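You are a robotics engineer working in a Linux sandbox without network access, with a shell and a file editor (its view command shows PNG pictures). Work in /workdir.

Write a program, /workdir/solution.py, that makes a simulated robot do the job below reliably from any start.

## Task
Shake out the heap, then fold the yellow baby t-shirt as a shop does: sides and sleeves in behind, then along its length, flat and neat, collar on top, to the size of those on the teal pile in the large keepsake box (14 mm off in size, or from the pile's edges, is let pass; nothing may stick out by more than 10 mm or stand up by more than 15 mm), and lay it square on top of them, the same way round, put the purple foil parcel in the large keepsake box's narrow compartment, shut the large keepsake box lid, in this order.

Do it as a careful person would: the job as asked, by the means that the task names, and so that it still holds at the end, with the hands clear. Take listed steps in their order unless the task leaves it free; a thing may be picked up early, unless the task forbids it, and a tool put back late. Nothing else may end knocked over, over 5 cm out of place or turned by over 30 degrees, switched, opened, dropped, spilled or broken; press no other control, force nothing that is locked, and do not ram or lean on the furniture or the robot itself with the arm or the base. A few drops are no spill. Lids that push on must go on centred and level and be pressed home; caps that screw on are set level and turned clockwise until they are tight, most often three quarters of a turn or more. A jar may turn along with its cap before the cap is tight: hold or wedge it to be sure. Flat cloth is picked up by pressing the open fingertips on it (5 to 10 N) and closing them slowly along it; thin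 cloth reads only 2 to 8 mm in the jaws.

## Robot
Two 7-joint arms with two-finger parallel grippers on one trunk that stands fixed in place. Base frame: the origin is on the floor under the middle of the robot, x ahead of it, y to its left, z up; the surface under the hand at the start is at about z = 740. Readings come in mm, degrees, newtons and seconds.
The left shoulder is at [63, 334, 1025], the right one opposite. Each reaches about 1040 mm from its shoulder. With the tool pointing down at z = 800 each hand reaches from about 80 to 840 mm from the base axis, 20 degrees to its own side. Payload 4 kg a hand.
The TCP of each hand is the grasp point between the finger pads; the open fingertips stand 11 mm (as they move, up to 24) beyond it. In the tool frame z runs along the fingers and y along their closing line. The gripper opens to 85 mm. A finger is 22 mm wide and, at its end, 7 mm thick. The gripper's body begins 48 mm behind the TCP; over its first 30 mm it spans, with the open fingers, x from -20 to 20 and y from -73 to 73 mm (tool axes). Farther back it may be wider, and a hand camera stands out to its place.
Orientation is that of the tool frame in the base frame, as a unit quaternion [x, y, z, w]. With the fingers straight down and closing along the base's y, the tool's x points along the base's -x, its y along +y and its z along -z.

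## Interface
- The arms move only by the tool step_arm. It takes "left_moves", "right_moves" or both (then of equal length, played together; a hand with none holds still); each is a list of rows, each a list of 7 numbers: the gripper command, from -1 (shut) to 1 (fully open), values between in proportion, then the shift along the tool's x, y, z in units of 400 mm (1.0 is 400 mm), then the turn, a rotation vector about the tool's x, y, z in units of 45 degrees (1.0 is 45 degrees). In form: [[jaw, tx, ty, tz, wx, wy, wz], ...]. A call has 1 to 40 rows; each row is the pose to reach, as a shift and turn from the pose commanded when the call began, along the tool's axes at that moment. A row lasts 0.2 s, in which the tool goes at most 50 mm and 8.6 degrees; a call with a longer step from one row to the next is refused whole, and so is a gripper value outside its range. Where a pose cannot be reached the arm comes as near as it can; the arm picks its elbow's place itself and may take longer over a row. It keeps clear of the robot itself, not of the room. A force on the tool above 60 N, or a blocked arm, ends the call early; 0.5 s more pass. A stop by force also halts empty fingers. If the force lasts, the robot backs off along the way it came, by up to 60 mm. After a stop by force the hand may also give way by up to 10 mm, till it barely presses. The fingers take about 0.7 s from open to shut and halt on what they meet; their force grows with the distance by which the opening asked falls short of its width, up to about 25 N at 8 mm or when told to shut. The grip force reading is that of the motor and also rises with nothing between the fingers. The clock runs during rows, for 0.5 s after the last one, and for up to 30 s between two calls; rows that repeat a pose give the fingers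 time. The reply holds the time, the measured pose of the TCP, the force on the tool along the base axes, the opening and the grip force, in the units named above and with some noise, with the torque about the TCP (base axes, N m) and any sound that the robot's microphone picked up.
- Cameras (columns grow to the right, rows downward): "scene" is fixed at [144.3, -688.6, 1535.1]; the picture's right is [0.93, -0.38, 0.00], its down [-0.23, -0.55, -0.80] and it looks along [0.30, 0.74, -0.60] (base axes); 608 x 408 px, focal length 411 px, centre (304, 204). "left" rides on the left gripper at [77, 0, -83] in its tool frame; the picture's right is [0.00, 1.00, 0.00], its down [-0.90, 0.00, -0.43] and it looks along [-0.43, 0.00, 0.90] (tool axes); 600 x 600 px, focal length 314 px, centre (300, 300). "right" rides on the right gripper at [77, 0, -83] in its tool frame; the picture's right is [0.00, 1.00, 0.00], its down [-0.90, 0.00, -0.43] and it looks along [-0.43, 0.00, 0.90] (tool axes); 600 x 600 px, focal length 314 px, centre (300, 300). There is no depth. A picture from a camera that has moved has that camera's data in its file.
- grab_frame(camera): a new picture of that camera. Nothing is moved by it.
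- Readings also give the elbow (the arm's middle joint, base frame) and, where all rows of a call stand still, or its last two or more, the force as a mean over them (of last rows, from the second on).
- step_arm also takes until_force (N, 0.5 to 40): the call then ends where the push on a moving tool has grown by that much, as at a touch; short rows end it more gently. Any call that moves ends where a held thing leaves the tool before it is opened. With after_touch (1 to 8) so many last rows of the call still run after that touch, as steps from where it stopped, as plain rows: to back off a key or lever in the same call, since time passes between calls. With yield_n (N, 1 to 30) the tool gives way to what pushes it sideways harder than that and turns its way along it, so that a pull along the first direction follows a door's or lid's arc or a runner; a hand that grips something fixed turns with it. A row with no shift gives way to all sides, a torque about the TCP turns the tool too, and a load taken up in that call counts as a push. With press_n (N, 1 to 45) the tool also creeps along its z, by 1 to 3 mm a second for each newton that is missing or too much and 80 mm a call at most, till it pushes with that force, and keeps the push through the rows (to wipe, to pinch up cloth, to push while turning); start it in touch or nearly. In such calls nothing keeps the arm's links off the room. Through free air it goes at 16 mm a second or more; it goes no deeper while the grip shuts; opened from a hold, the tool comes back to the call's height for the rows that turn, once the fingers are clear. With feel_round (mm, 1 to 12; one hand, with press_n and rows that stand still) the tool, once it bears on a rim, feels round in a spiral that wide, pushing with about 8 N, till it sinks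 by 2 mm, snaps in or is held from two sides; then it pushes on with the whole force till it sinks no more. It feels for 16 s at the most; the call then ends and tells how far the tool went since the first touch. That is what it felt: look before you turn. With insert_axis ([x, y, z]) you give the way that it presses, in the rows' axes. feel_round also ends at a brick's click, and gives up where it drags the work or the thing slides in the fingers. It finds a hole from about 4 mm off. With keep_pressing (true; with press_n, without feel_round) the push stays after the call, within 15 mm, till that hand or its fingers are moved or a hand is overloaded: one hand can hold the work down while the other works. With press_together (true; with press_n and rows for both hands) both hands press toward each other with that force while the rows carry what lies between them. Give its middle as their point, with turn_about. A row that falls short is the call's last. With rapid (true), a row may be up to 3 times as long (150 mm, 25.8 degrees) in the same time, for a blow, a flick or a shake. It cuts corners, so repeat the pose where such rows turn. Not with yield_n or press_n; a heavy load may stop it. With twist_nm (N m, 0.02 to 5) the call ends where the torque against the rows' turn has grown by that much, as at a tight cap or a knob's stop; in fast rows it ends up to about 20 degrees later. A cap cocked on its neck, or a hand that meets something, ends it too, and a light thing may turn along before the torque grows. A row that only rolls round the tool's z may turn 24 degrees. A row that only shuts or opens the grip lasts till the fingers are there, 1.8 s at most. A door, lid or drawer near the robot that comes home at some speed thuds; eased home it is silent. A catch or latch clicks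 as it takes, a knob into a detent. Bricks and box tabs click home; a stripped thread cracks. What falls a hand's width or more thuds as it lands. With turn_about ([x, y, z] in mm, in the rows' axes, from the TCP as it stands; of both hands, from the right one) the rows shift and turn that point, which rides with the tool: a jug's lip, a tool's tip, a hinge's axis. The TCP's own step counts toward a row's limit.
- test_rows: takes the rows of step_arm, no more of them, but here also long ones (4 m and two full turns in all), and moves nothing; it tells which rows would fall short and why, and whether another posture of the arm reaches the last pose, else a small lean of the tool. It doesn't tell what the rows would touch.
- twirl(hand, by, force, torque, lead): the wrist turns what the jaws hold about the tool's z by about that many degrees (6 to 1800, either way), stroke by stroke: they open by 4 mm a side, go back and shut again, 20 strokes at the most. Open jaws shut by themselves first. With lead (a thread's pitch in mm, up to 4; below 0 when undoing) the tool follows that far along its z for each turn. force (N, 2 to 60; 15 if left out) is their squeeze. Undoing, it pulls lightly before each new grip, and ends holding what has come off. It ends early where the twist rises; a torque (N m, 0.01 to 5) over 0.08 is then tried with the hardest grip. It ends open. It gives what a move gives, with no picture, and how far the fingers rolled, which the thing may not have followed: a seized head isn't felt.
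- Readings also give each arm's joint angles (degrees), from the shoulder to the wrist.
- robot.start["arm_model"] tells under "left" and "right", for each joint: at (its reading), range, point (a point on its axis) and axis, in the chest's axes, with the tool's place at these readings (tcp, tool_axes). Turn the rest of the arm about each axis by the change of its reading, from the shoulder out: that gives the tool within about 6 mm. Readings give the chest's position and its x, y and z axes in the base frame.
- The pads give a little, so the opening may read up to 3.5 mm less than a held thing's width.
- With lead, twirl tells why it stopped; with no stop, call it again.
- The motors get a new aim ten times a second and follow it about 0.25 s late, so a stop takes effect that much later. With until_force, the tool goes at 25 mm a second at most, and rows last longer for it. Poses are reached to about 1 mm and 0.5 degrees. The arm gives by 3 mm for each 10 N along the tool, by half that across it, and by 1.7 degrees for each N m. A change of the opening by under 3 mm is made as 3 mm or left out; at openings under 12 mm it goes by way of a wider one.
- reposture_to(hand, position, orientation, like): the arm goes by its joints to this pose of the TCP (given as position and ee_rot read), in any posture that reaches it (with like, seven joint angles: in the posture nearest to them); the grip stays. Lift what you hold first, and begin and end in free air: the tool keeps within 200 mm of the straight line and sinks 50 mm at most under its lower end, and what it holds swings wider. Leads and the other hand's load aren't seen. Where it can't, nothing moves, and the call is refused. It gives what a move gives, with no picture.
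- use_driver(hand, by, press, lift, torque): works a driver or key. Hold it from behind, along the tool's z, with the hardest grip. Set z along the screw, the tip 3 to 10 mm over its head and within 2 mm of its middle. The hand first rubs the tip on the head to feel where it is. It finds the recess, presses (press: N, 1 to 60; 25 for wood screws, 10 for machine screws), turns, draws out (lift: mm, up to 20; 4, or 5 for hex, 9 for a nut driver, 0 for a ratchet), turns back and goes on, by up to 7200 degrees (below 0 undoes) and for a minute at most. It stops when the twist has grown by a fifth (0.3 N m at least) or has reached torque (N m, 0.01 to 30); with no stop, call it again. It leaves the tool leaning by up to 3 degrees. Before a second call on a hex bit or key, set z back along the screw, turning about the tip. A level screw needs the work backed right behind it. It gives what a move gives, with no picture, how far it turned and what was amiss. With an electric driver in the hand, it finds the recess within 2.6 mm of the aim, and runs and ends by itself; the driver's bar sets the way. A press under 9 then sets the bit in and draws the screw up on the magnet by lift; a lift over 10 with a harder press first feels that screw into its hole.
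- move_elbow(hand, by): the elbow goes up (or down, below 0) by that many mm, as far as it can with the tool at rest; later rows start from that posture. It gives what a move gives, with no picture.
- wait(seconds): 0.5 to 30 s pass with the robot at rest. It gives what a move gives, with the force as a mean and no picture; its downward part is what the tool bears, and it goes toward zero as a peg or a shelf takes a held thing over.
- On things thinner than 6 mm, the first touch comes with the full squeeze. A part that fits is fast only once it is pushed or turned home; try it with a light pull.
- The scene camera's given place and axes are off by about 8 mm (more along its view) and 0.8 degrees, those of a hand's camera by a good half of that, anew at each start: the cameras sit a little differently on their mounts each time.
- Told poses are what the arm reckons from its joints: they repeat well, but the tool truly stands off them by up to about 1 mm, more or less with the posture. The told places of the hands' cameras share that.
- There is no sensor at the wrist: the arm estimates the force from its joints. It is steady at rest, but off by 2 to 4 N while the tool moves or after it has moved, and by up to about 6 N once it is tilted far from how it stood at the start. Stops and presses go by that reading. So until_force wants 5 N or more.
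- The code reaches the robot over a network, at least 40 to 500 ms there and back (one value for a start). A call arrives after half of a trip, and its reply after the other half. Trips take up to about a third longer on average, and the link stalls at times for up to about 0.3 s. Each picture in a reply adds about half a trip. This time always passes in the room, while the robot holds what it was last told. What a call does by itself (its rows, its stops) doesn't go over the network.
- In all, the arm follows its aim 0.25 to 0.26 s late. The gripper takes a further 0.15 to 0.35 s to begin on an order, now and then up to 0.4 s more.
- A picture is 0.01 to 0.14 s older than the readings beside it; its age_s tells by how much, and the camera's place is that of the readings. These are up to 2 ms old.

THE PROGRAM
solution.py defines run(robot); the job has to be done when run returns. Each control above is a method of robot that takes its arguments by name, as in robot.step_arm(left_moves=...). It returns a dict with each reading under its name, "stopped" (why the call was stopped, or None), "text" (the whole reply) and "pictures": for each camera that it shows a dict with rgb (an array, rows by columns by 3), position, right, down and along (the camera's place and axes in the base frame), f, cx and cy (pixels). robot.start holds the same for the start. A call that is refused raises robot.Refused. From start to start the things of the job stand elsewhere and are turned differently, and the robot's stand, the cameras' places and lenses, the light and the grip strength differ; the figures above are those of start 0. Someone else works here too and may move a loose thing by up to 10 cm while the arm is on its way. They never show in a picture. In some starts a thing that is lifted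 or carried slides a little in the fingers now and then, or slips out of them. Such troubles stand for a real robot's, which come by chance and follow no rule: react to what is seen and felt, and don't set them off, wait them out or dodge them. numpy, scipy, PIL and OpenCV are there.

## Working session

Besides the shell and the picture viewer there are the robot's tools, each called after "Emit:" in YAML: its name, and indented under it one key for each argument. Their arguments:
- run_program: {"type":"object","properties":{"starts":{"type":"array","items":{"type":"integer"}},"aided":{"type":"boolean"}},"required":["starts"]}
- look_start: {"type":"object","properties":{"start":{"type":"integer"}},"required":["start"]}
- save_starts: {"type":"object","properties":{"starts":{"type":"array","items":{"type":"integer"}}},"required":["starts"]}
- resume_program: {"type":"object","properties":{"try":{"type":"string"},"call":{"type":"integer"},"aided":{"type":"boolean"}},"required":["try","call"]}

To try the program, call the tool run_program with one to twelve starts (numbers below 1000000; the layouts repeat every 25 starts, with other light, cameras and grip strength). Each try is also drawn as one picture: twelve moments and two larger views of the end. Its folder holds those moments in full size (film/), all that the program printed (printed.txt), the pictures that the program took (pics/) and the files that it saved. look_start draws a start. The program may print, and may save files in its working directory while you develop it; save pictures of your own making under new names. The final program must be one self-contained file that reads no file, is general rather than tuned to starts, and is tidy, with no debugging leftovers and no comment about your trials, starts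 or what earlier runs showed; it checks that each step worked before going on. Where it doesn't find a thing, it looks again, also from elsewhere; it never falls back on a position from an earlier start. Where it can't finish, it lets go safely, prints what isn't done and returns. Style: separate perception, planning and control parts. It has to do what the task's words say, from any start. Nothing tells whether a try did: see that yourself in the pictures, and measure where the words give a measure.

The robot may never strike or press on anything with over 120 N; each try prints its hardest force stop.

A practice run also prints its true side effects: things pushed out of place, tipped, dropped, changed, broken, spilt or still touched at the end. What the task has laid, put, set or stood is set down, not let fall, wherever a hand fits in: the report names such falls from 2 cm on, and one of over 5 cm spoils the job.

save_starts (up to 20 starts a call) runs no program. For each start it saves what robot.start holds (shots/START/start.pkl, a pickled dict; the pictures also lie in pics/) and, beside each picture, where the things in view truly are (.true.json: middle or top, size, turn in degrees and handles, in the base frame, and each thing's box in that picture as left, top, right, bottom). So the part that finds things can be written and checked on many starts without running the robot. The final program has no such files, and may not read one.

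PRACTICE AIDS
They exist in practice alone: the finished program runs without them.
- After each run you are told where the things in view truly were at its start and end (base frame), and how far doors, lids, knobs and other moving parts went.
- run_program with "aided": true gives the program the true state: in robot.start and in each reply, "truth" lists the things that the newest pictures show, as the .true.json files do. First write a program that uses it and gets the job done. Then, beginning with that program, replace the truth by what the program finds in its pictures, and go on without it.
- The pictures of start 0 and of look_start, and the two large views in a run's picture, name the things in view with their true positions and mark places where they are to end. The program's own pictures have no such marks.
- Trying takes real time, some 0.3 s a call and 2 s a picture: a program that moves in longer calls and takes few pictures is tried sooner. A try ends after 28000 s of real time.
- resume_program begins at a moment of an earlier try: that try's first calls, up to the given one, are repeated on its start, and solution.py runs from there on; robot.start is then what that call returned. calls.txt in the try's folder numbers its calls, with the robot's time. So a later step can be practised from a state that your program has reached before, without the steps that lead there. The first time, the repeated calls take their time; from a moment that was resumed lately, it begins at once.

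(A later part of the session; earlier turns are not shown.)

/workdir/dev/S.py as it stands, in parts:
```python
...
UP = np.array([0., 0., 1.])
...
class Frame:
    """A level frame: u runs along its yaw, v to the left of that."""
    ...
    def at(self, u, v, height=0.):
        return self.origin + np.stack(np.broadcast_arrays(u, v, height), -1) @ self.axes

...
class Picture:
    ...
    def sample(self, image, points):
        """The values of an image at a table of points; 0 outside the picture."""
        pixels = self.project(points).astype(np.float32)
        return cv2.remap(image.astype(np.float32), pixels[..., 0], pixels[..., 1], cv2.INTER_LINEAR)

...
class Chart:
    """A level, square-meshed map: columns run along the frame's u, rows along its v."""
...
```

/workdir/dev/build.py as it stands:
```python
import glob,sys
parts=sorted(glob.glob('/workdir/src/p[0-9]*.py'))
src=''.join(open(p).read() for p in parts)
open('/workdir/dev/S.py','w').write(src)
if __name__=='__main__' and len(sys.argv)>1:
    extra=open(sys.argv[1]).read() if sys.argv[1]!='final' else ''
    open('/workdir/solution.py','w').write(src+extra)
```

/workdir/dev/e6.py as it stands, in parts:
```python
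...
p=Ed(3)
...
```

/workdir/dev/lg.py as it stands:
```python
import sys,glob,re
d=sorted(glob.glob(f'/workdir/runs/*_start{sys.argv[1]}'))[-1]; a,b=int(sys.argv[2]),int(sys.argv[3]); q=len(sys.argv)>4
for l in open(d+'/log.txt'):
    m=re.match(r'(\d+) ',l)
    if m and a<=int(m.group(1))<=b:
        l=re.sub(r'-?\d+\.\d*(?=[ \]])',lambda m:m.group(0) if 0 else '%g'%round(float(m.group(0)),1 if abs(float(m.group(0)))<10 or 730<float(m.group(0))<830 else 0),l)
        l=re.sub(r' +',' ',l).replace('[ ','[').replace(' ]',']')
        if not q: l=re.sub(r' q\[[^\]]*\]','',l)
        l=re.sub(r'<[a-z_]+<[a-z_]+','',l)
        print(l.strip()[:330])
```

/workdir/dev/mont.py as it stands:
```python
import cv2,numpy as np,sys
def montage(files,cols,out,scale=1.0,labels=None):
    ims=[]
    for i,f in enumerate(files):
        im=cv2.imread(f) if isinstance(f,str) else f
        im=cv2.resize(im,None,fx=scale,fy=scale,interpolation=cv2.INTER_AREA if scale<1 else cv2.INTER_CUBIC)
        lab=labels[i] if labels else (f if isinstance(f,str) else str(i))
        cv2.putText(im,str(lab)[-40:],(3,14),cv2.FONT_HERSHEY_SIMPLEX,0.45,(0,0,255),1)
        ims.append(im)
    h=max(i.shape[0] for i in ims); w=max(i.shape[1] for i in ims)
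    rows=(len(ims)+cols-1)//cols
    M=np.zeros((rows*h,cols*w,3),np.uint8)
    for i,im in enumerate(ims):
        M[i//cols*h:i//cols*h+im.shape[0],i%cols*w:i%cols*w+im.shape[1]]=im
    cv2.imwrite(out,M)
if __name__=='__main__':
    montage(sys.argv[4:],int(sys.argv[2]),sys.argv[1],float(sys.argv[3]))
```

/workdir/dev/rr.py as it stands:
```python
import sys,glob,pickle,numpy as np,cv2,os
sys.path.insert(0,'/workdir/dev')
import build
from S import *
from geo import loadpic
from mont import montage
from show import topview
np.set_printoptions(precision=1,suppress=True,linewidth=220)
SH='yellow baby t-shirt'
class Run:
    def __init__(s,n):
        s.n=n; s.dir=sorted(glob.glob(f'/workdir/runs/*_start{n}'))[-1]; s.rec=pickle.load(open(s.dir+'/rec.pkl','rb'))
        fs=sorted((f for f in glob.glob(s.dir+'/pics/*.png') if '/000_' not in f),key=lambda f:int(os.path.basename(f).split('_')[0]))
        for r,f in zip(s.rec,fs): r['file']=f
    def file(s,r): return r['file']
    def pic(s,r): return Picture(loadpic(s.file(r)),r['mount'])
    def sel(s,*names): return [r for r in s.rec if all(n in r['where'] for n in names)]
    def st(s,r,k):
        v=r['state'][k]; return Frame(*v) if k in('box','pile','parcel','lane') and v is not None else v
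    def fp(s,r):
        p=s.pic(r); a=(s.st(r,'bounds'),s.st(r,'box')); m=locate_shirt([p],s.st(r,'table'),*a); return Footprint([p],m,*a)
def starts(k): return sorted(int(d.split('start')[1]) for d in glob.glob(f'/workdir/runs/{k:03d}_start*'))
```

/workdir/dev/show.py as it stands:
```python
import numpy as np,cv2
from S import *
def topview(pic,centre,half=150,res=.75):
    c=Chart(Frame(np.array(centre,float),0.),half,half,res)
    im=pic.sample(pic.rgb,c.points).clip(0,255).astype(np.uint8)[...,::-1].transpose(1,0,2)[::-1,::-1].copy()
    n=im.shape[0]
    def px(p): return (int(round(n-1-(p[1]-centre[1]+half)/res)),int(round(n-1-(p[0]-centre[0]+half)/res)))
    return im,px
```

Emit:
run_program:
  starts: [3003,3033,3067,3093,3101,3135,3170,3177,3204,3234,3263,3296]
  aided: true

```text
start 3003: the program ran to its end; ended at 339 s after 132 calls; force stops 0; side effects: none; picture: runs/012_start3003/film.png
truly, at the start (base frame, mm): yellow baby t-shirt middle [444.0, -505.0, 772.0], its own corners (two of the hem, then the upper outer ends) [[418.0, -444.0, 742.0], [426.0, -486.0, 742.0], [383.0, -575.0, 745.0], [542.0, -484.0, 741.0]], the middle of its top edge [477.0, -591.0, 749.0], 25% lying open; purple foil parcel middle [482.0, 519.0, 758.0], turned -99.0 degrees; large keepsake box's narrow compartment top [497.0, -208.0, 782.0], turned -117.0 degrees; large keepsake box lid middle [682.0, -188.0, 942.0], turned to 102.0 degrees (shut 0.0, open 102.0)
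truly, at the end (base frame, mm): yellow baby t-shirt middle [503.0, -51.0, 798.0], its own corners (two of the hem, then the upper outer ends) [[564.0, 12.0, 746.0], [507.0, -98.0, 786.0], [523.0, -57.0, 785.0], [517.0, -7.0, 792.0]], the middle of its top edge [595.0, -97.0, 786.0], 27% lying open; purple foil parcel middle [495.0, -206.0, 800.0], turned -27.0 degrees; large keepsake box lid middle [541.0, -118.0, 834.0], turned to -0.0 degrees (shut 0.0, open 102.0); folded teal t-shirt middle [553.0, -89.0, 774.0], turned -116.0 degrees; large keepsake box middle [541.0, -118.0, 782.0], turned -117.0 degrees; folded teal t-shirt middle [556.0, -94.0, 754.0], turned -117.0 degrees
truly, parts that move: large keepsake box lid turns from 0 (shut) to 102 (open) degrees: 102 at the start, -0 to 102 on the way, -0 at the end

start 3033: the program ran to its end; ended at 342 s after 129 calls; force stops 0; side effects: baby parcel broken; picture: runs/012_start3033/film.png
truly, at the start (base frame, mm): yellow baby t-shirt middle [477.0, -741.0, 772.0], its own corners (two of the hem, then the upper outer ends) [[439.0, -686.0, 742.0], [455.0, -725.0, 742.0], [430.0, -822.0, 745.0], [568.0, -700.0, 741.0]], the middle of its top edge [525.0, -818.0, 749.0], 24% lying open; purple foil parcel middle [462.0, 224.0, 758.0], turned 38.0 degrees; large keepsake box's narrow compartment top [543.0, -525.0, 782.0], turned -76.0 degrees; large keepsake box lid middle [670.0, -388.0, 942.0], turned to 102.0 degrees (shut 0.0, open 102.0); folded teal t-shirt middle [507.0, -397.0, 774.0], turned -75.0 degrees; large keepsake box middle [518.0, -427.0, 782.0], turned -76.0 degrees
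truly, at the end (base frame, mm): purple foil parcel middle [461.0, 226.0, 758.0], turned 38.0 degrees; large keepsake box lid middle [517.0, -427.0, 834.0], turned to -0.0 degrees (shut 0.0, open 102.0); large keepsake box middle [518.0, -427.0, 782.0], turned -76.0 degrees
truly, parts that move: large keepsake box lid turns from 0 (shut) to 102 (open) degrees: 102 at the start, -0 to 102 on the way, -0 at the end
FAILED stow_parcel Setback('a move ended early: stopped in row 1 (right hand): the held thing left the tool; the comman

start 3067: the program ran to its end; ended at 362 s after 135 calls; force stops 0; side effects: none; picture: runs/012_start3067/film.png
truly, at the start (base frame, mm): yellow baby t-shirt middle [530.0, -593.0, 772.0], its own corners (two of the hem, then the upper outer ends) [[497.0, -535.0, 742.0], [510.0, -576.0, 742.0], [477.0, -670.0, 745.0], [624.0, -560.0, 741.0]], the middle of its top edge [572.0, -674.0, 749.0], 25% lying open; purple foil parcel middle [484.0, 436.0, 758.0], turned 119.0 degrees; large keepsake box's narrow compartment top [465.0, -340.0, 782.0], turned -111.0 degrees; large keepsake box lid middle [647.0, -301.0, 942.0], turned to 102.0 degrees (shut 0.0, open 102.0)
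truly, at the end (base frame, mm): yellow baby t-shirt middle [573.0, 145.0, 749.0], its own corners (two of the hem, then the upper outer ends) [[712.0, 146.0, 764.0], [716.0, 135.0, 755.0], [547.0, 149.0, 757.0], [536.0, 112.0, 769.0]], the middle of its top edge [408.0, 148.0, 742.0], 49% lying open; purple foil parcel middle [464.0, -339.0, 800.0], turned 159.0 degrees; large keepsake box lid middle [500.0, -247.0, 834.0], turned to -0.0 degrees (shut 0.0, open 102.0); folded teal t-shirt middle [509.0, -216.0, 774.0], turned -110.0 degrees; large keepsake box middle [500.0, -247.0, 782.0], turned -111.0 degrees; folded teal t-shirt middle [512.0, -225.0, 754.0], turned -111.0 degrees
truly, parts that move: large keepsake box lid turns from 0 (shut) to 102 (open) degrees: 102 at the start, -0 to 102 on the way, -0 at the end
FAILED stack_shirt Setback('the cloth slipped from the pinch')

start 3093: the program ran to its end; ended at 292 s after 112 calls; force stops 0; side effects: none; picture: runs/012_start3093/film.png
truly, at the start (base frame, mm): yellow baby t-shirt middle [500.0, -493.0, 772.0], its own corners (two of the hem, then the upper outer ends) [[459.0, -440.0, 742.0], [477.0, -479.0, 742.0], [459.0, -576.0, 745.0], [589.0, -447.0, 741.0]], the middle of its top edge [553.0, -567.0, 749.0], 24% lying open; purple foil parcel middle [430.0, 560.0, 758.0], turned -156.0 degrees; large keepsake box's narrow compartment top [466.0, -255.0, 782.0], turned -102.0 degrees; large keepsake box lid middle [640.0, -187.0, 942.0], turned to 102.0 degrees (shut 0.0, open 102.0)
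truly, at the end (base frame, mm): yellow baby t-shirt middle [531.0, 244.0, 750.0], its own corners (two of the hem, then the upper outer ends) [[698.0, 290.0, 744.0], [677.0, 199.0, 758.0], [453.0, 269.0, 751.0], [515.0, 258.0, 772.0]], the middle of its top edge [368.0, 230.0, 742.0], 45% lying open; purple foil parcel middle [465.0, -255.0, 800.0], turned 168.0 degrees; large keepsake box lid middle [485.0, -158.0, 834.0], turned to -0.0 degrees (shut 0.0, open 102.0); folded teal t-shirt middle [489.0, -126.0, 774.0], turned -101.0 degrees; large keepsake box middle [485.0, -158.0, 782.0], turned -101.0 degrees; folded teal t-shirt middle [492.0, -135.0, 754.0], turned -102.0 degrees
truly, parts that move: large keepsake box lid turns from 0 (shut) to 102 (open) degrees: 102 at the start, -0 to 102 on the way, -0 at the end
FAILED stack_shirt Setback('the cloth slipped from the pinch')

start 3101: the program ran to its end; ended at 577 s after 205 calls; force stops 0; side effects: baby parcel was dropped, not set down; purple foil parcel was let fall 11 cm into its place; picture: runs/012_start3101/film.png
truly, at the start (base frame, mm): yellow baby t-shirt middle [590.0, -591.0, 772.0], its own corners (two of the hem, then the upper outer ends) [[558.0, -533.0, 742.0], [570.0, -574.0, 742.0], [535.0, -667.0, 745.0], [685.0, -561.0, 741.0]], the middle of its top edge [630.0, -674.0, 749.0], 25% lying open; purple foil parcel middle [514.0, 462.0, 758.0], turned -50.0 degrees; large keepsake box's narrow compartment top [547.0, -316.0, 782.0], turned -107.0 degrees; large keepsake box lid middle [726.0, -264.0, 942.0], turned to 102.0 degrees (shut 0.0, open 102.0)
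truly, at the end (base frame, mm): yellow baby t-shirt middle [591.0, 166.0, 745.0], its own corners (two of the hem, then the upper outer ends) [[761.0, 294.0, 754.0], [743.0, 85.0, 759.0], [532.0, -13.0, 751.0], [490.0, 354.0, 748.0]], the middle of its top edge [431.0, 148.0, 742.0], 94% lying open; purple foil parcel middle [530.0, 518.0, 758.0], turned -62.0 degrees; large keepsake box's narrow compartment top [547.0, -316.0, 782.0], turned -107.0 degrees; large keepsake box lid middle [576.0, -219.0, 834.0], turned to -0.0 degrees (shut 0.0, open 102.0); folded teal t-shirt middle [583.0, -188.0, 774.0], turned -106.0 degrees; large keepsake box middle [577.0, -219.0, 782.0], turned -107.0 degrees; folded teal t-shirt middle [586.0, -198.0, 754.0], turned -107.0 degrees
truly, parts that move: large keepsake box lid turns from 0 (shut) to 102 (open) degrees: 102 at the start, -0 to 102 on the way, -0 at the end
FAILED stack_shirt Setback('the shirt could not be spread flat')

start 3135: the program ran to its end; ended at 278 s after 107 calls; force stops 0; side effects: none; picture: runs/012_start3135/film.png
truly, at the start (base frame, mm): yellow baby t-shirt middle [488.0, -467.0, 772.0], its own corners (two of the hem, then the upper outer ends) [[454.0, -410.0, 742.0], [467.0, -450.0, 742.0], [436.0, -544.0, 745.0], [582.0, -433.0, 741.0]], the middle of its top edge [531.0, -548.0, 749.0], 25% lying open; purple foil parcel middle [483.0, 579.0, 758.0], turned 152.0 degrees; large keepsake box's narrow compartment top [538.0, -173.0, 782.0], turned -99.0 degrees; large keepsake box lid middle [709.0, -98.0, 942.0], turned to 102.0 degrees (shut 0.0, open 102.0)
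truly, at the end (base frame, mm): yellow baby t-shirt middle [494.0, 335.0, 754.0], its own corners (two of the hem, then the upper outer ends) [[422.0, 379.0, 751.0], [419.0, 300.0, 758.0], [517.0, 358.0, 756.0], [485.0, 322.0, 760.0]], the middle of its top edge [384.0, 336.0, 742.0], 31% lying open; purple foil parcel middle [482.0, 579.0, 758.0], turned 152.0 degrees; large keepsake box lid middle [553.0, -74.0, 834.0], turned to -0.0 degrees (shut 0.0, open 102.0); large keepsake box middle [554.0, -74.0, 782.0], turned -99.0 degrees
truly, parts that move: large keepsake box lid turns from 0 (shut) to 102 (open) degrees: 102 at the start, -0 to 102 on the way, -0 at the end
FAILED stack_shirt Setback('a move ended early: out of reach')
FAILED stow_parcel Setback('a move ended early: stopped in row 1 (left hand): the held thing left the tool; the command

start 3170: the program ran to its end; ended at 360 s after 136 calls; force stops 0; side effects: none; picture: runs/012_start3170/film.png
truly, at the start (base frame, mm): yellow baby t-shirt middle [417.0, -458.0, 772.0], its own corners (two of the hem, then the upper outer ends) [[371.0, -410.0, 742.0], [393.0, -447.0, 742.0], [384.0, -546.0, 745.0], [501.0, -404.0, 741.0]], the middle of its top edge [477.0, -527.0, 749.0], 25% lying open; purple foil parcel middle [460.0, 544.0, 758.0], turned -137.0 degrees; large keepsake box's narrow compartment top [503.0, -279.0, 782.0], turned -79.0 degrees; large keepsake box lid middle [636.0, -149.0, 942.0], turned to 102.0 degrees (shut 0.0, open 102.0); large keepsake box middle [483.0, -180.0, 782.0], turned -79.0 degrees
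truly, at the end (base frame, mm): yellow baby t-shirt middle [457.0, -153.0, 795.0], its own corners (two of the hem, then the upper outer ends) [[397.0, -63.0, 804.0], [476.0, -234.0, 779.0], [557.0, -199.0, 785.0], [476.0, -142.0, 785.0]], the middle of its top edge [561.0, -95.0, 782.0], 42% lying open; purple foil parcel middle [501.0, -279.0, 800.0], turned -170.0 degrees; large keepsake box lid middle [482.0, -180.0, 834.0], turned to -0.0 degrees (shut 0.0, open 102.0); folded teal t-shirt middle [474.0, -150.0, 774.0], turned -78.0 degrees; large keepsake box middle [483.0, -180.0, 782.0], turned -79.0 degrees; folded teal t-shirt middle [479.0, -143.0, 754.0], turned -79.0 degrees
truly, parts that move: large keepsake box lid turns from 0 (shut) to 102 (open) degrees: 102 at the start, -0 to 102 on the way, -0 at the end

start 3177: the program ran to its end; ended at 385 s after 150 calls; force stops 0; side effects: none; picture: runs/012_start3177/film.png
truly, at the start (base frame, mm): yellow baby t-shirt middle [479.0, -527.0, 772.0], its own corners (two of the hem, then the upper outer ends) [[447.0, -468.0, 742.0], [459.0, -509.0, 742.0], [424.0, -602.0, 745.0], [574.0, -496.0, 741.0]], the middle of its top edge [519.0, -608.0, 749.0], 24% lying open; purple foil parcel middle [560.0, 490.0, 758.0], turned -177.0 degrees; large keepsake box's narrow compartment top [616.0, -281.0, 782.0], turned -85.0 degrees; large keepsake box lid middle [762.0, -165.0, 942.0], turned to 102.0 degrees (shut 0.0, open 102.0)
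truly, at the end (base frame, mm): purple foil parcel middle [617.0, -279.0, 800.0], turned -174.0 degrees; large keepsake box lid middle [605.0, -180.0, 834.0], turned to -0.0 degrees (shut 0.0, open 102.0); large keepsake box middle [606.0, -180.0, 782.0], turned -85.0 degrees
truly, parts that move: large keepsake box lid turns from 0 (shut) to 102 (open) degrees: 102 at the start, -0 to 102 on the way, -0 at the end

start 3204: the program ran to its end; ended at 591 s after 218 calls; force stops 0; side effects: none; picture: runs/012_start3204/film.png
truly, at the start (base frame, mm): yellow baby t-shirt middle [523.0, -605.0, 772.0], its own corners (two of the hem, then the upper outer ends) [[495.0, -545.0, 742.0], [504.0, -586.0, 742.0], [462.0, -677.0, 745.0], [620.0, -582.0, 741.0]], the middle of its top edge [556.0, -690.0, 749.0], 25% lying open; purple foil parcel middle [555.0, 375.0, 758.0], turned 124.0 degrees; large keepsake box's narrow compartment top [626.0, -361.0, 782.0], turned -82.0 degrees; large keepsake box lid middle [766.0, -239.0, 942.0], turned to 102.0 degrees (shut 0.0, open 102.0)
truly, at the end (base frame, mm): yellow baby t-shirt middle [580.0, 133.0, 750.0], its own corners (two of the hem, then the upper outer ends) [[630.0, 288.0, 742.0], [494.0, 134.0, 741.0], [678.0, -42.0, 751.0], [484.0, 267.0, 741.0]], the middle of its top edge [499.0, 54.0, 742.0], 53% lying open; purple foil parcel middle [625.0, -359.0, 800.0], turned -172.0 degrees; large keepsake box lid middle [610.0, -262.0, 834.0], turned to -0.0 degrees (shut 0.0, open 102.0); folded teal t-shirt middle [603.0, -231.0, 774.0], turned -82.0 degrees; large keepsake box middle [611.0, -262.0, 782.0], turned -82.0 degrees
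truly, parts that move: large keepsake box lid turns from 0 (shut) to 102 (open) degrees: 102 at the start, -0 to 102 on the way, -0 at the end
FAILED stack_shirt Setback('the shirt could not be spread flat')

start 3234: the program ran to its end; ended at 432 s after 135 calls; force stops 0; side effects: baby parcel broken; picture: runs/012_start3234/film.png
truly, at the start (base frame, mm): yellow baby t-shirt middle [533.0, -493.0, 772.0], its own corners (two of the hem, then the upper outer ends) [[504.0, -433.0, 742.0], [514.0, -475.0, 742.0], [475.0, -566.0, 745.0], [630.0, -467.0, 741.0]], the middle of its top edge [570.0, -577.0, 749.0], 25% lying open; purple foil parcel middle [591.0, 515.0, 758.0], turned -88.0 degrees; large keepsake box's narrow compartment top [597.0, -270.0, 782.0], turned -97.0 degrees; large keepsake box lid middle [765.0, -189.0, 942.0], turned to 102.0 degrees (shut 0.0, open 102.0)
truly, at the end (base frame, mm): yellow baby t-shirt middle [670.0, 217.0, 745.0], its own corners (two of the hem, then the upper outer ends) [[776.0, 334.0, 772.0], [781.0, 108.0, 763.0], [598.0, 114.0, 741.0], [592.0, 347.0, 746.0]], the middle of its top edge [517.0, 202.0, 742.0], 82% lying open; purple foil parcel middle [591.0, 514.0, 758.0], turned -88.0 degrees; large keepsake box lid middle [608.0, -170.0, 834.0], turned to -0.0 degrees (shut 0.0, open 102.0); large keepsake box middle [609.0, -170.0, 782.0], turned -97.0 degrees
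truly, parts that move: large keepsake box lid turns from 0 (shut) to 102 (open) degrees: 102 at the start, -0 to 102 on the way, -0 at the end
FAILED stack_shirt Setback('the shirt could not be spread flat')
FAILED stow_parcel Setback('a move ended early: stopped in row 3 (left hand): the held thing left the tool; the command

start 3263: the program ran to its end; ended at 651 s after 289 calls; force stops 0; side effects: none; picture: runs/012_start3263/film.png
truly, at the start (base frame, mm): yellow baby t-shirt middle [458.0, -519.0, 772.0], its own corners (two of the hem, then the upper outer ends) [[424.0, -462.0, 742.0], [438.0, -502.0, 742.0], [406.0, -596.0, 745.0], [552.0, -485.0, 741.0]], the middle of its top edge [501.0, -600.0, 749.0], 25% lying open; purple foil parcel middle [555.0, 499.0, 758.0], turned 12.0 degrees; large keepsake box's narrow compartment top [561.0, -325.0, 782.0], turned -92.0 degrees; large keepsake box lid middle [721.0, -230.0, 942.0], turned to 102.0 degrees (shut 0.0, open 102.0)
truly, at the end (base frame, mm): yellow baby t-shirt middle [602.0, 179.0, 745.0], its own corners (two of the hem, then the upper outer ends) [[736.0, 285.0, 772.0], [748.0, 83.0, 771.0], [528.0, 62.0, 741.0], [504.0, 298.0, 741.0]], the middle of its top edge [446.0, 174.0, 742.0], 84% lying open; purple foil parcel middle [546.0, 566.0, 760.0], turned 5.0 degrees; large keepsake box lid middle [563.0, -223.0, 834.0], turned to -0.0 degrees (shut 0.0, open 102.0); large keepsake box middle [564.0, -223.0, 782.0], turned -92.0 degrees
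truly, parts that move: large keepsake box lid turns from 0 (shut) to 102 (open) degrees: 102 at the start, -0 to 102 on the way, -0 at the end
FAILED stack_shirt Setback('the shirt could not be spread flat')
FAILED stow_parcel Setback('the parcel could not be put in')

start 3296: the program ran to its end; ended at 477 s after 162 calls; force stops 0; side effects: none; picture: runs/012_start3296/film.png
truly, at the start (base frame, mm): yellow baby t-shirt middle [491.0, -549.0, 772.0], its own corners (two of the hem, then the upper outer ends) [[441.0, -505.0, 742.0], [466.0, -540.0, 742.0], [465.0, -639.0, 745.0], [570.0, -488.0, 741.0]], the middle of its top edge [557.0, -613.0, 749.0], 24% lying open; purple foil parcel middle [522.0, 495.0, 758.0], turned 97.0 degrees; large keepsake box's narrow compartment top [568.0, -295.0, 782.0], turned -94.0 degrees; large keepsake box lid middle [731.0, -205.0, 942.0], turned to 102.0 degrees (shut 0.0, open 102.0)
truly, at the end (base frame, mm): yellow baby t-shirt middle [626.0, 161.0, 754.0], its own corners (two of the hem, then the upper outer ends) [[783.0, 205.0, 747.0], [773.0, 123.0, 751.0], [567.0, 169.0, 758.0], [567.0, 179.0, 763.0]], the middle of its top edge [469.0, 133.0, 742.0], 38% lying open; purple foil parcel middle [565.0, -294.0, 800.0], turned 176.0 degrees; large keepsake box lid middle [574.0, -196.0, 834.0], turned to -0.0 degrees (shut 0.0, open 102.0); folded teal t-shirt middle [574.0, -164.0, 774.0], turned -93.0 degrees; large keepsake box middle [575.0, -196.0, 782.0], turned -94.0 degrees; folded teal t-shirt middle [578.0, -167.0, 754.0], turned -94.0 degrees
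truly, parts that move: large keepsake box lid turns from 0 (shut) to 102 (open) degrees: 102 at the start, -0 to 102 on the way, -0 at the end
FAILED stack_shirt Setback('the cloth slipped from the pinch')
```

```bash
cd /workdir/dev; for d in ../runs/012_*; do echo "== ${d##*start} $(tail -1 $d/log.txt | cut -c1-16)"; grep SETBACK $d/log.txt | sed -E "s/SETBACK Setback//; s/'spread_shirt', //; s/; the commanded[^)]*//" | cut -c1-200 | uniq -c; done
cat > t28.py <<'E'
from rr import *
ims=[];labs=[]; N=int(sys.argv[1]); off=int(sys.argv[2])
for n in map(int,sys.argv[3:]):
    R=Run(n); L=R.st(R.rec[-1],'lane')
    rs=[r for r in R.sel('shirt_outline') if r['cam']=='left']; rs=rs[off:off+N]
    row=[topview(R.pic(r),L.at(225,0),235,2.)[0] for r in rs]; lab=['%d %d t%d'%(n,r['n'],r['truth'][SH]['top_z']-740 if SH in r['truth'] else 0) for r in rs]
    row=row+[np.zeros((235,235,3),np.uint8)]*(N-len(row)); ims+=row; labs+=lab+['']*(N-len(lab))
montage(ims,N,'/workdir/view/a.png',1,labs)
E
python3 t28.py 8 0 3003 3033 3067 3093 3135 3170 3177 3296
```

```text
== 3003 132 [339|2070] i
== 3033 129 [342|1809] i
== 3067 135 [362|1854] i
== 3093 112 [292|1553] i
== 3101 205 [576|2932] i
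== 3135 107 [278|1508] i
== 3170 135 [359|1938] i
== 3177 150 [385|2005] i
== 3204 218 [590|3094] i
== 3234 135 [432|2556] i
== 3263 289 [651|2941] i
== 3296 162 [476|2776] i
```

View /workdir/view/a.png

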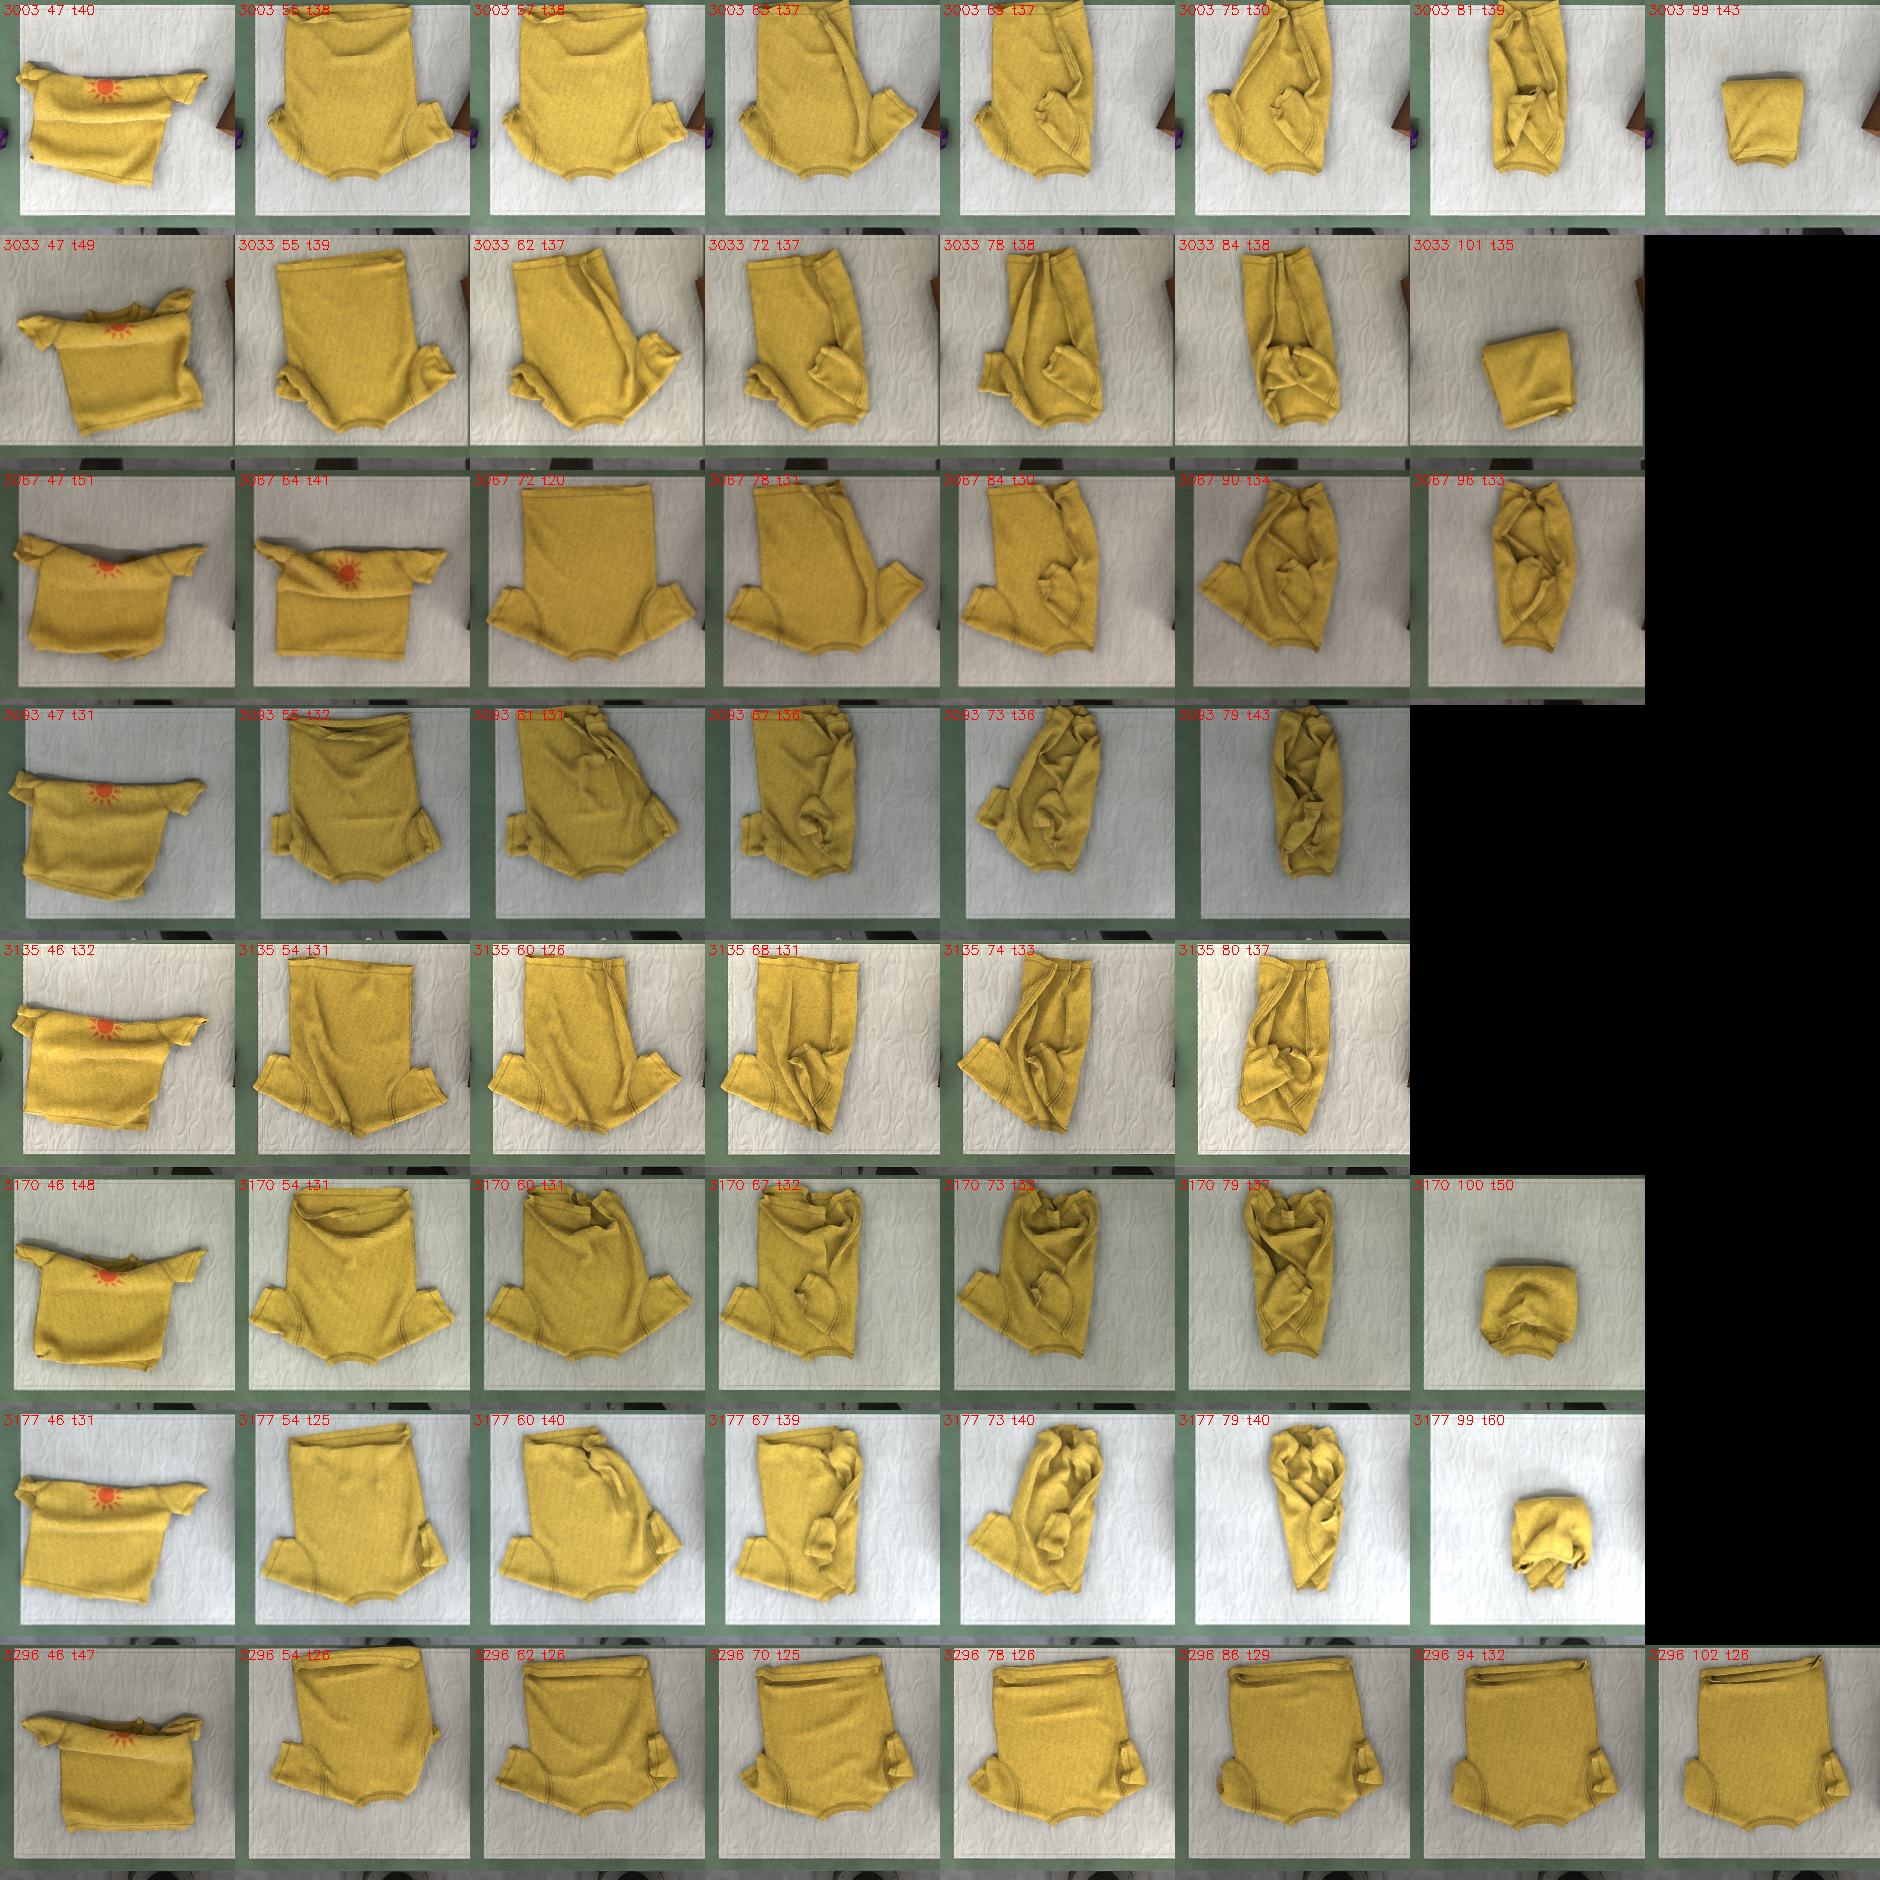

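```bash
cd /workdir/dev; python3 t28.py 8 0 3101 3204 3234 3263; cp ../view/a.png ../view/b.png; cat > t29.py <<'E'
from rr import *
ims=[];labs=[]
for n in map(int,sys.argv[1:]):
    R=Run(n)
    for r in R.sel('lay_on_pile')+[r for r in R.rec if r['where']==['inspect','pile','stack_shirt']]:
        if 'measure_box' in r['where'] or r['cam']!='right': continue
        P=R.st(r,'pile'); c=Chart(Frame(P.origin+22*UP,P.yaw),130,130,.75); p=R.pic(r)
        im=p.sample(p.rgb,c.points).clip(0,255).astype(np.uint8)[...,::-1].transpose(1,0,2)[::-1,::-1].copy(); m=im.shape[0]/2
        cv2.rectangle(im,(int(m-81.5/.75),int(m-89/.75)),(int(m+81.5/.75),int(m+89/.75)),(255,0,0),1)
        ims.append(im); labs.append('%d t%d'%(n,r['truth'][SH]['top_z']-784)); break
montage(ims,5,'/workdir/view/a.png',1,labs)
E
python3 t29.py 3003 3033 3170 3177; python3 - <<'E'
import cv2,numpy as np
a=cv2.imread('/workdir/view/a.png'); b=cv2.imread('/workdir/view/b.png'); w=max(a.shape[1],b.shape[1])
cv2.imwrite('/workdir/view/a.png',np.vstack([np.pad(x,((0,0),(0,w-x.shape[1]),(0,0))) for x in (b,a)]))
E
```

```text
(no output)
```

View /workdir/view/a.png

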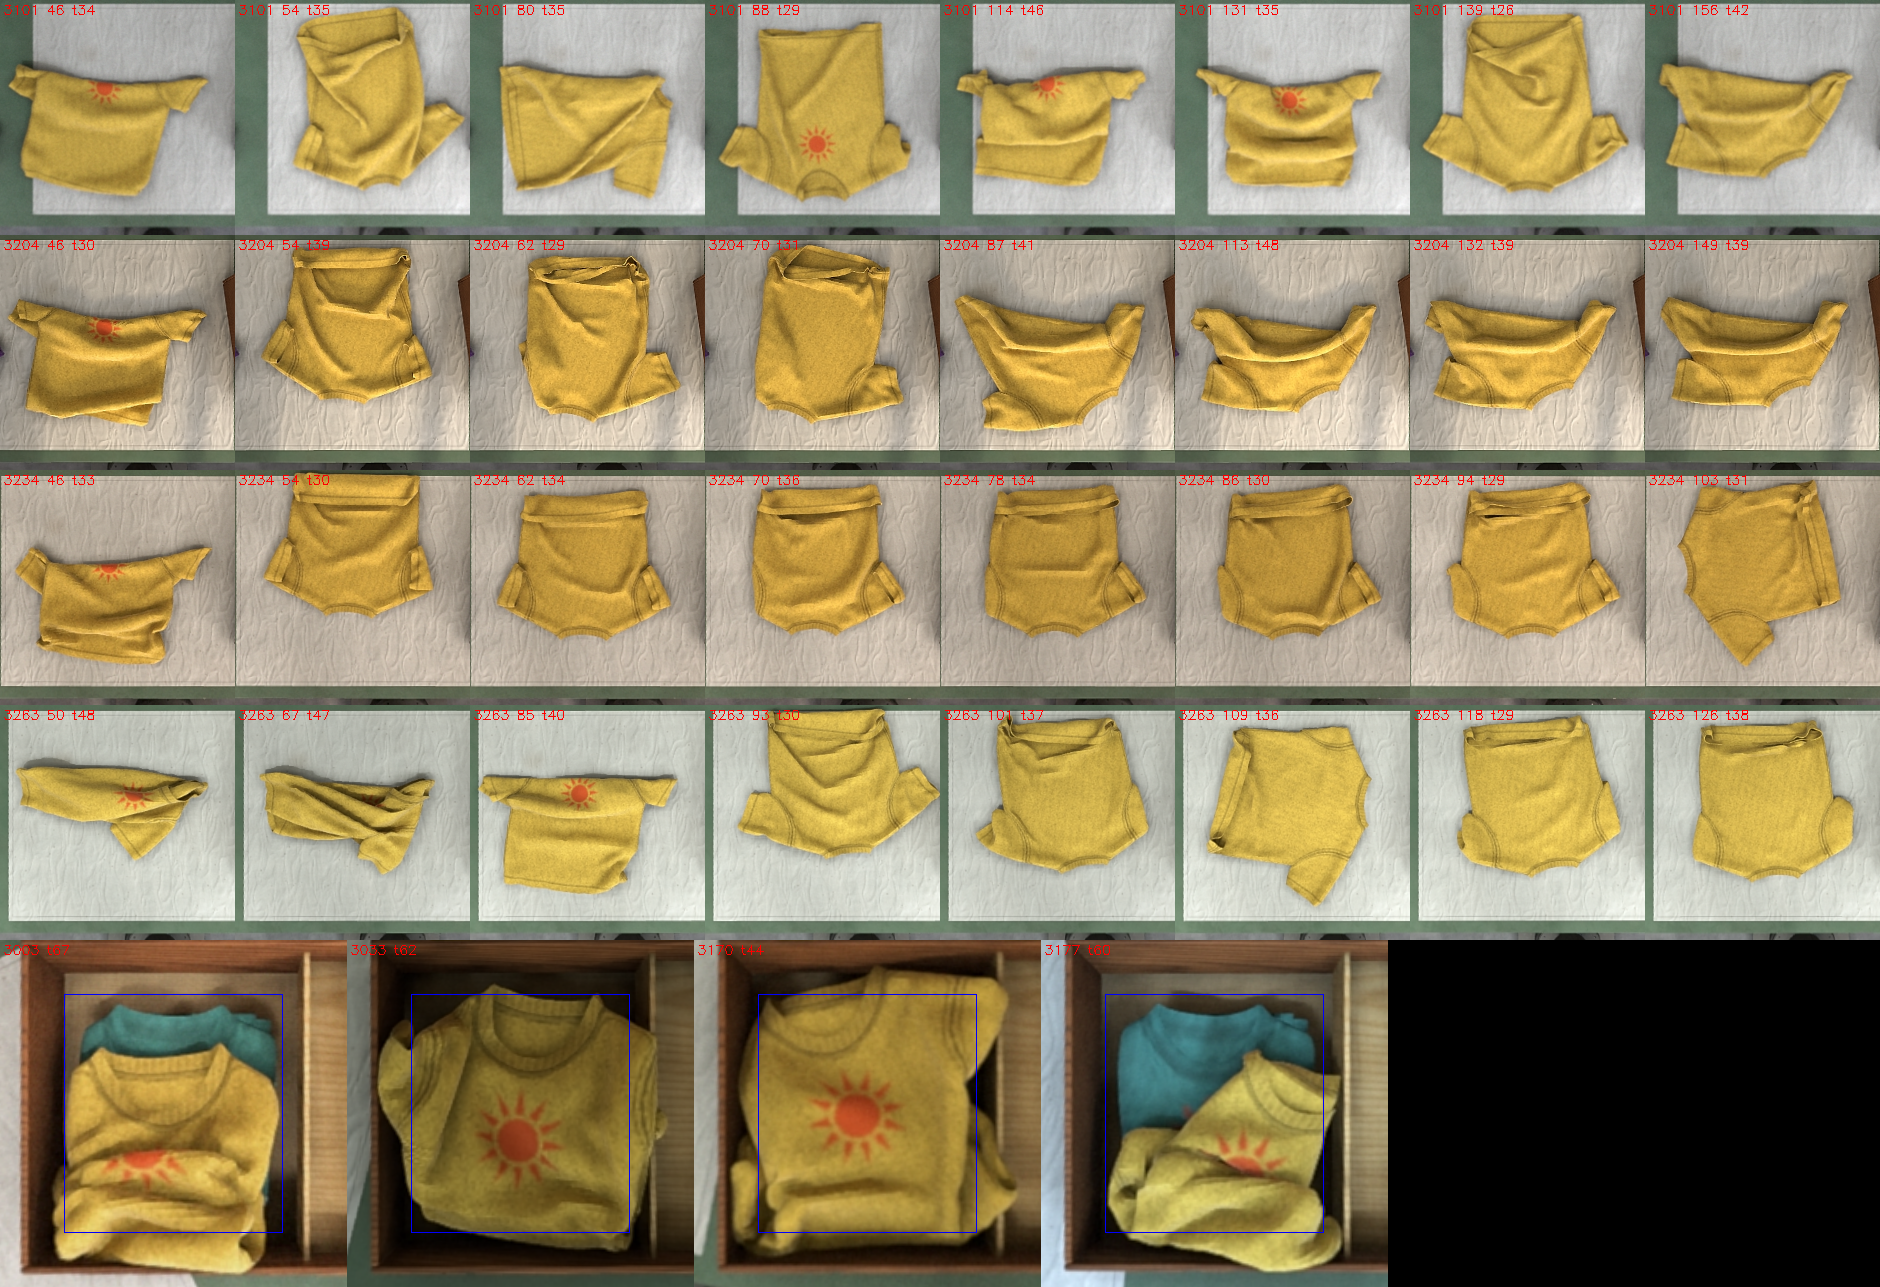

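```bash
cd /workdir/dev; sed -n 113,126p exp007.py | cut -c1-200; ls -d ../runs/007_* | tr '\n' ' '; ls ../runs/007_start329/pics | grep png | tr '\n' ' '; cat looks.py | head -20; python3 lg.py 3003 99 108 | cut -c1-250
```

```text
        under('left',{'left':(sa,0,15),'right':(L-16,0,0)},70,hh); t=look(A,'left'); F=Frame2(t,F)
        under('right',{'left':(sa,0,15),'right':(L-16,0,0)},70,hh); t=look(A,'sides'); F=Frame2(t,F)
        G={h:P(F.p(L/2,SG[h]*60,1),F.a-90*SG[h],25,F.a-90*SG[h]) for h in HANDS}
        A.go({h:[up(G[h],70)] for h in HANDS},w=36,speed=48); A.pinch(G,w=36,steps=(24,14,0))
        def bx(u,z,ln=0): return {h:P(c+u*U+SG[h]*60*Vv+[0,0,z],ba-90*SG[h],25,ba-90*SG[h])+np.r_[0,0,0,0,ln*U[:2]] for h in HANDS}
        way=[{h:up(G[h],z) for h in HANDS} for z in(100,290)]+[bx(40,250,20),bx(75,195,25),bx(65,160,25),bx(-10,100,20),bx(-60,45,25),bx(-76,16,30)]
        A.go({h:[w[h] for w in way[:3]] for h in HANDS},speed=35); A.pic('scene')
        A.go({h:[w[h] for w in way[3:]] for h in HANDS},speed=30); A.pic('scene')
    A.play({h:[(A.x[h],30)] for h in HANDS})
    A.go({h:[at(A.x[h],A.x[h][:3]+[-10,0,90])] for h in HANDS})
    A.go({'left':[P([400,200,1000],-60)],'right':[P(c-90*U+[0,0,240],ba)]},w=60,speed=48)
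    t=A.shirt('right'); A.pic('scene')
def Frame2(t,F):
    n=np.array(t['neck']); d=n-12*F.S-F.o; d[2]=0; F.o=F.o+d; return F
../runs/007_start347 ../runs/007_start372 ../runs/007_start397 ../runs/007_start422 ../runs/007_start447 ../runs/007_start472 ../runs/007_start497 ../runs/007_start522 ../runs/007_start547 ../runs/007_start572 ../runs/007_start597 ../runs/007_start622 import sys,glob; sys.path.insert(0,'/workdir/dev')
from geo import *
from mont import montage
run=sys.argv[1]; starts=[int(v) for v in sys.argv[2].split(',')]; cols=int(sys.argv[3]); res=float(sys.argv[4])
ims=[];lab=[]
for s in starts:
    d=f'runs/{run}_start{s}'; row=[]
    for f in sorted(glob.glob(d+'/pics/*_left.png'))[1:]:
        p=loadpic(f)
        if p['position'][2]>1100 and p['along'][2]<-.9: row.append((ortho(p,(540,90),220,744,res=res),f[9:].replace('/pics/',' ')))
    row=row[-(cols-1):]
    f=sorted(glob.glob(d+'/pics/*_right.png'))[-1]; row.append((ortho(loadpic(f),(546,-295),150,800,res=res*150/220,yaw=11),f[-13:]))
    row+=[(row[0][0]*0,'')]*(cols-len(row))
    ims+=[r[0] for r in row]; lab+=[r[1] for r in row]
montage(ims,cols,'view/a.png',labels=lab)
99 [258|1746] inspect PIC left
100 [263|1753] take_cloth step 13 l[582 316 802.7 -44 -14 14] F[0.1 -0.8 -0.2] w44 el54 g0.2 r[584 194 805.8 -59 -16 26] F[0.5 2.7 4.8] w45 el14 g0
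101 [275|1885] take_cloth step 10 l[583 312 748.1 -45 -14 13] F[-1.2 -4.7 10] w8 el58 g13 r[584 193 747.1 -59 -15 26] F[0.3 0.5 1.1] w3.2 el15 g44
102 [283|1946] lay_on_pile step 36 l[518 -1.1 804.9 -72 12 9.9] F[-0.5 -1.6 1.4] w7.2 el49 g9.2 r[465 -110 805.3 -86 15 21] F[-1 3.5 1.8] w3.2 el62 g44
103 [286|1971] lay_on_pile step 7 l[508 4.7 898 -71 12 10] F[-0.5 -0.4 -0.6] w30 el46 g0 r[454 -106 898 -86 14 21] F[-1.3 3.4 -0.2] w30 el3 g0
104 [289|1974] send step 13 l[339 248 1169 20 0.2 -0.2] F[0.1 -0.6 -1.4] w85 el16 g0.1 r[473 -102 1108 -26 8.3 0.2] F[-1.5 2.4 0.5] w85 el1 g0.1
105 [289|1975] inspect PIC right
106 [290|1977] send step 4 l[339 275 1169 20 0.2 -0.1] F[0.5 -0.8 -1.2] w85 el24 g0.1 r[520 -18 983 -27 0.2 -16] F[0.1 -0.6 1.9] w85 el5 g0.1
107 [290|1978] inspect PIC right
108 [292|1980] send step 4 l[339 274 1169 20 0.1 0] F[-0.7 -1.1 -0.6] w85 el23 g0.1 r[494 -96 990 -26 8.2 8.2] F[0 0.2 -1] w85 el7 g0ls: cannot access '../runs/007_start329/pics': No such file or directory
```

```bash
cd /workdir; python3 dev/looks.py 007 347,372,397,422,447,472,497,522,547,572,597,622 4 1.9 2>&1 | tail -3; python3 - <<'E'
import cv2,numpy as np
a=cv2.imread('/workdir/view/a.png'); h=a.shape[0]//2; cv2.imwrite('/workdir/view/a.png',np.hstack([a[:h],a[h:]]))
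E
```

```text
(no output)
```

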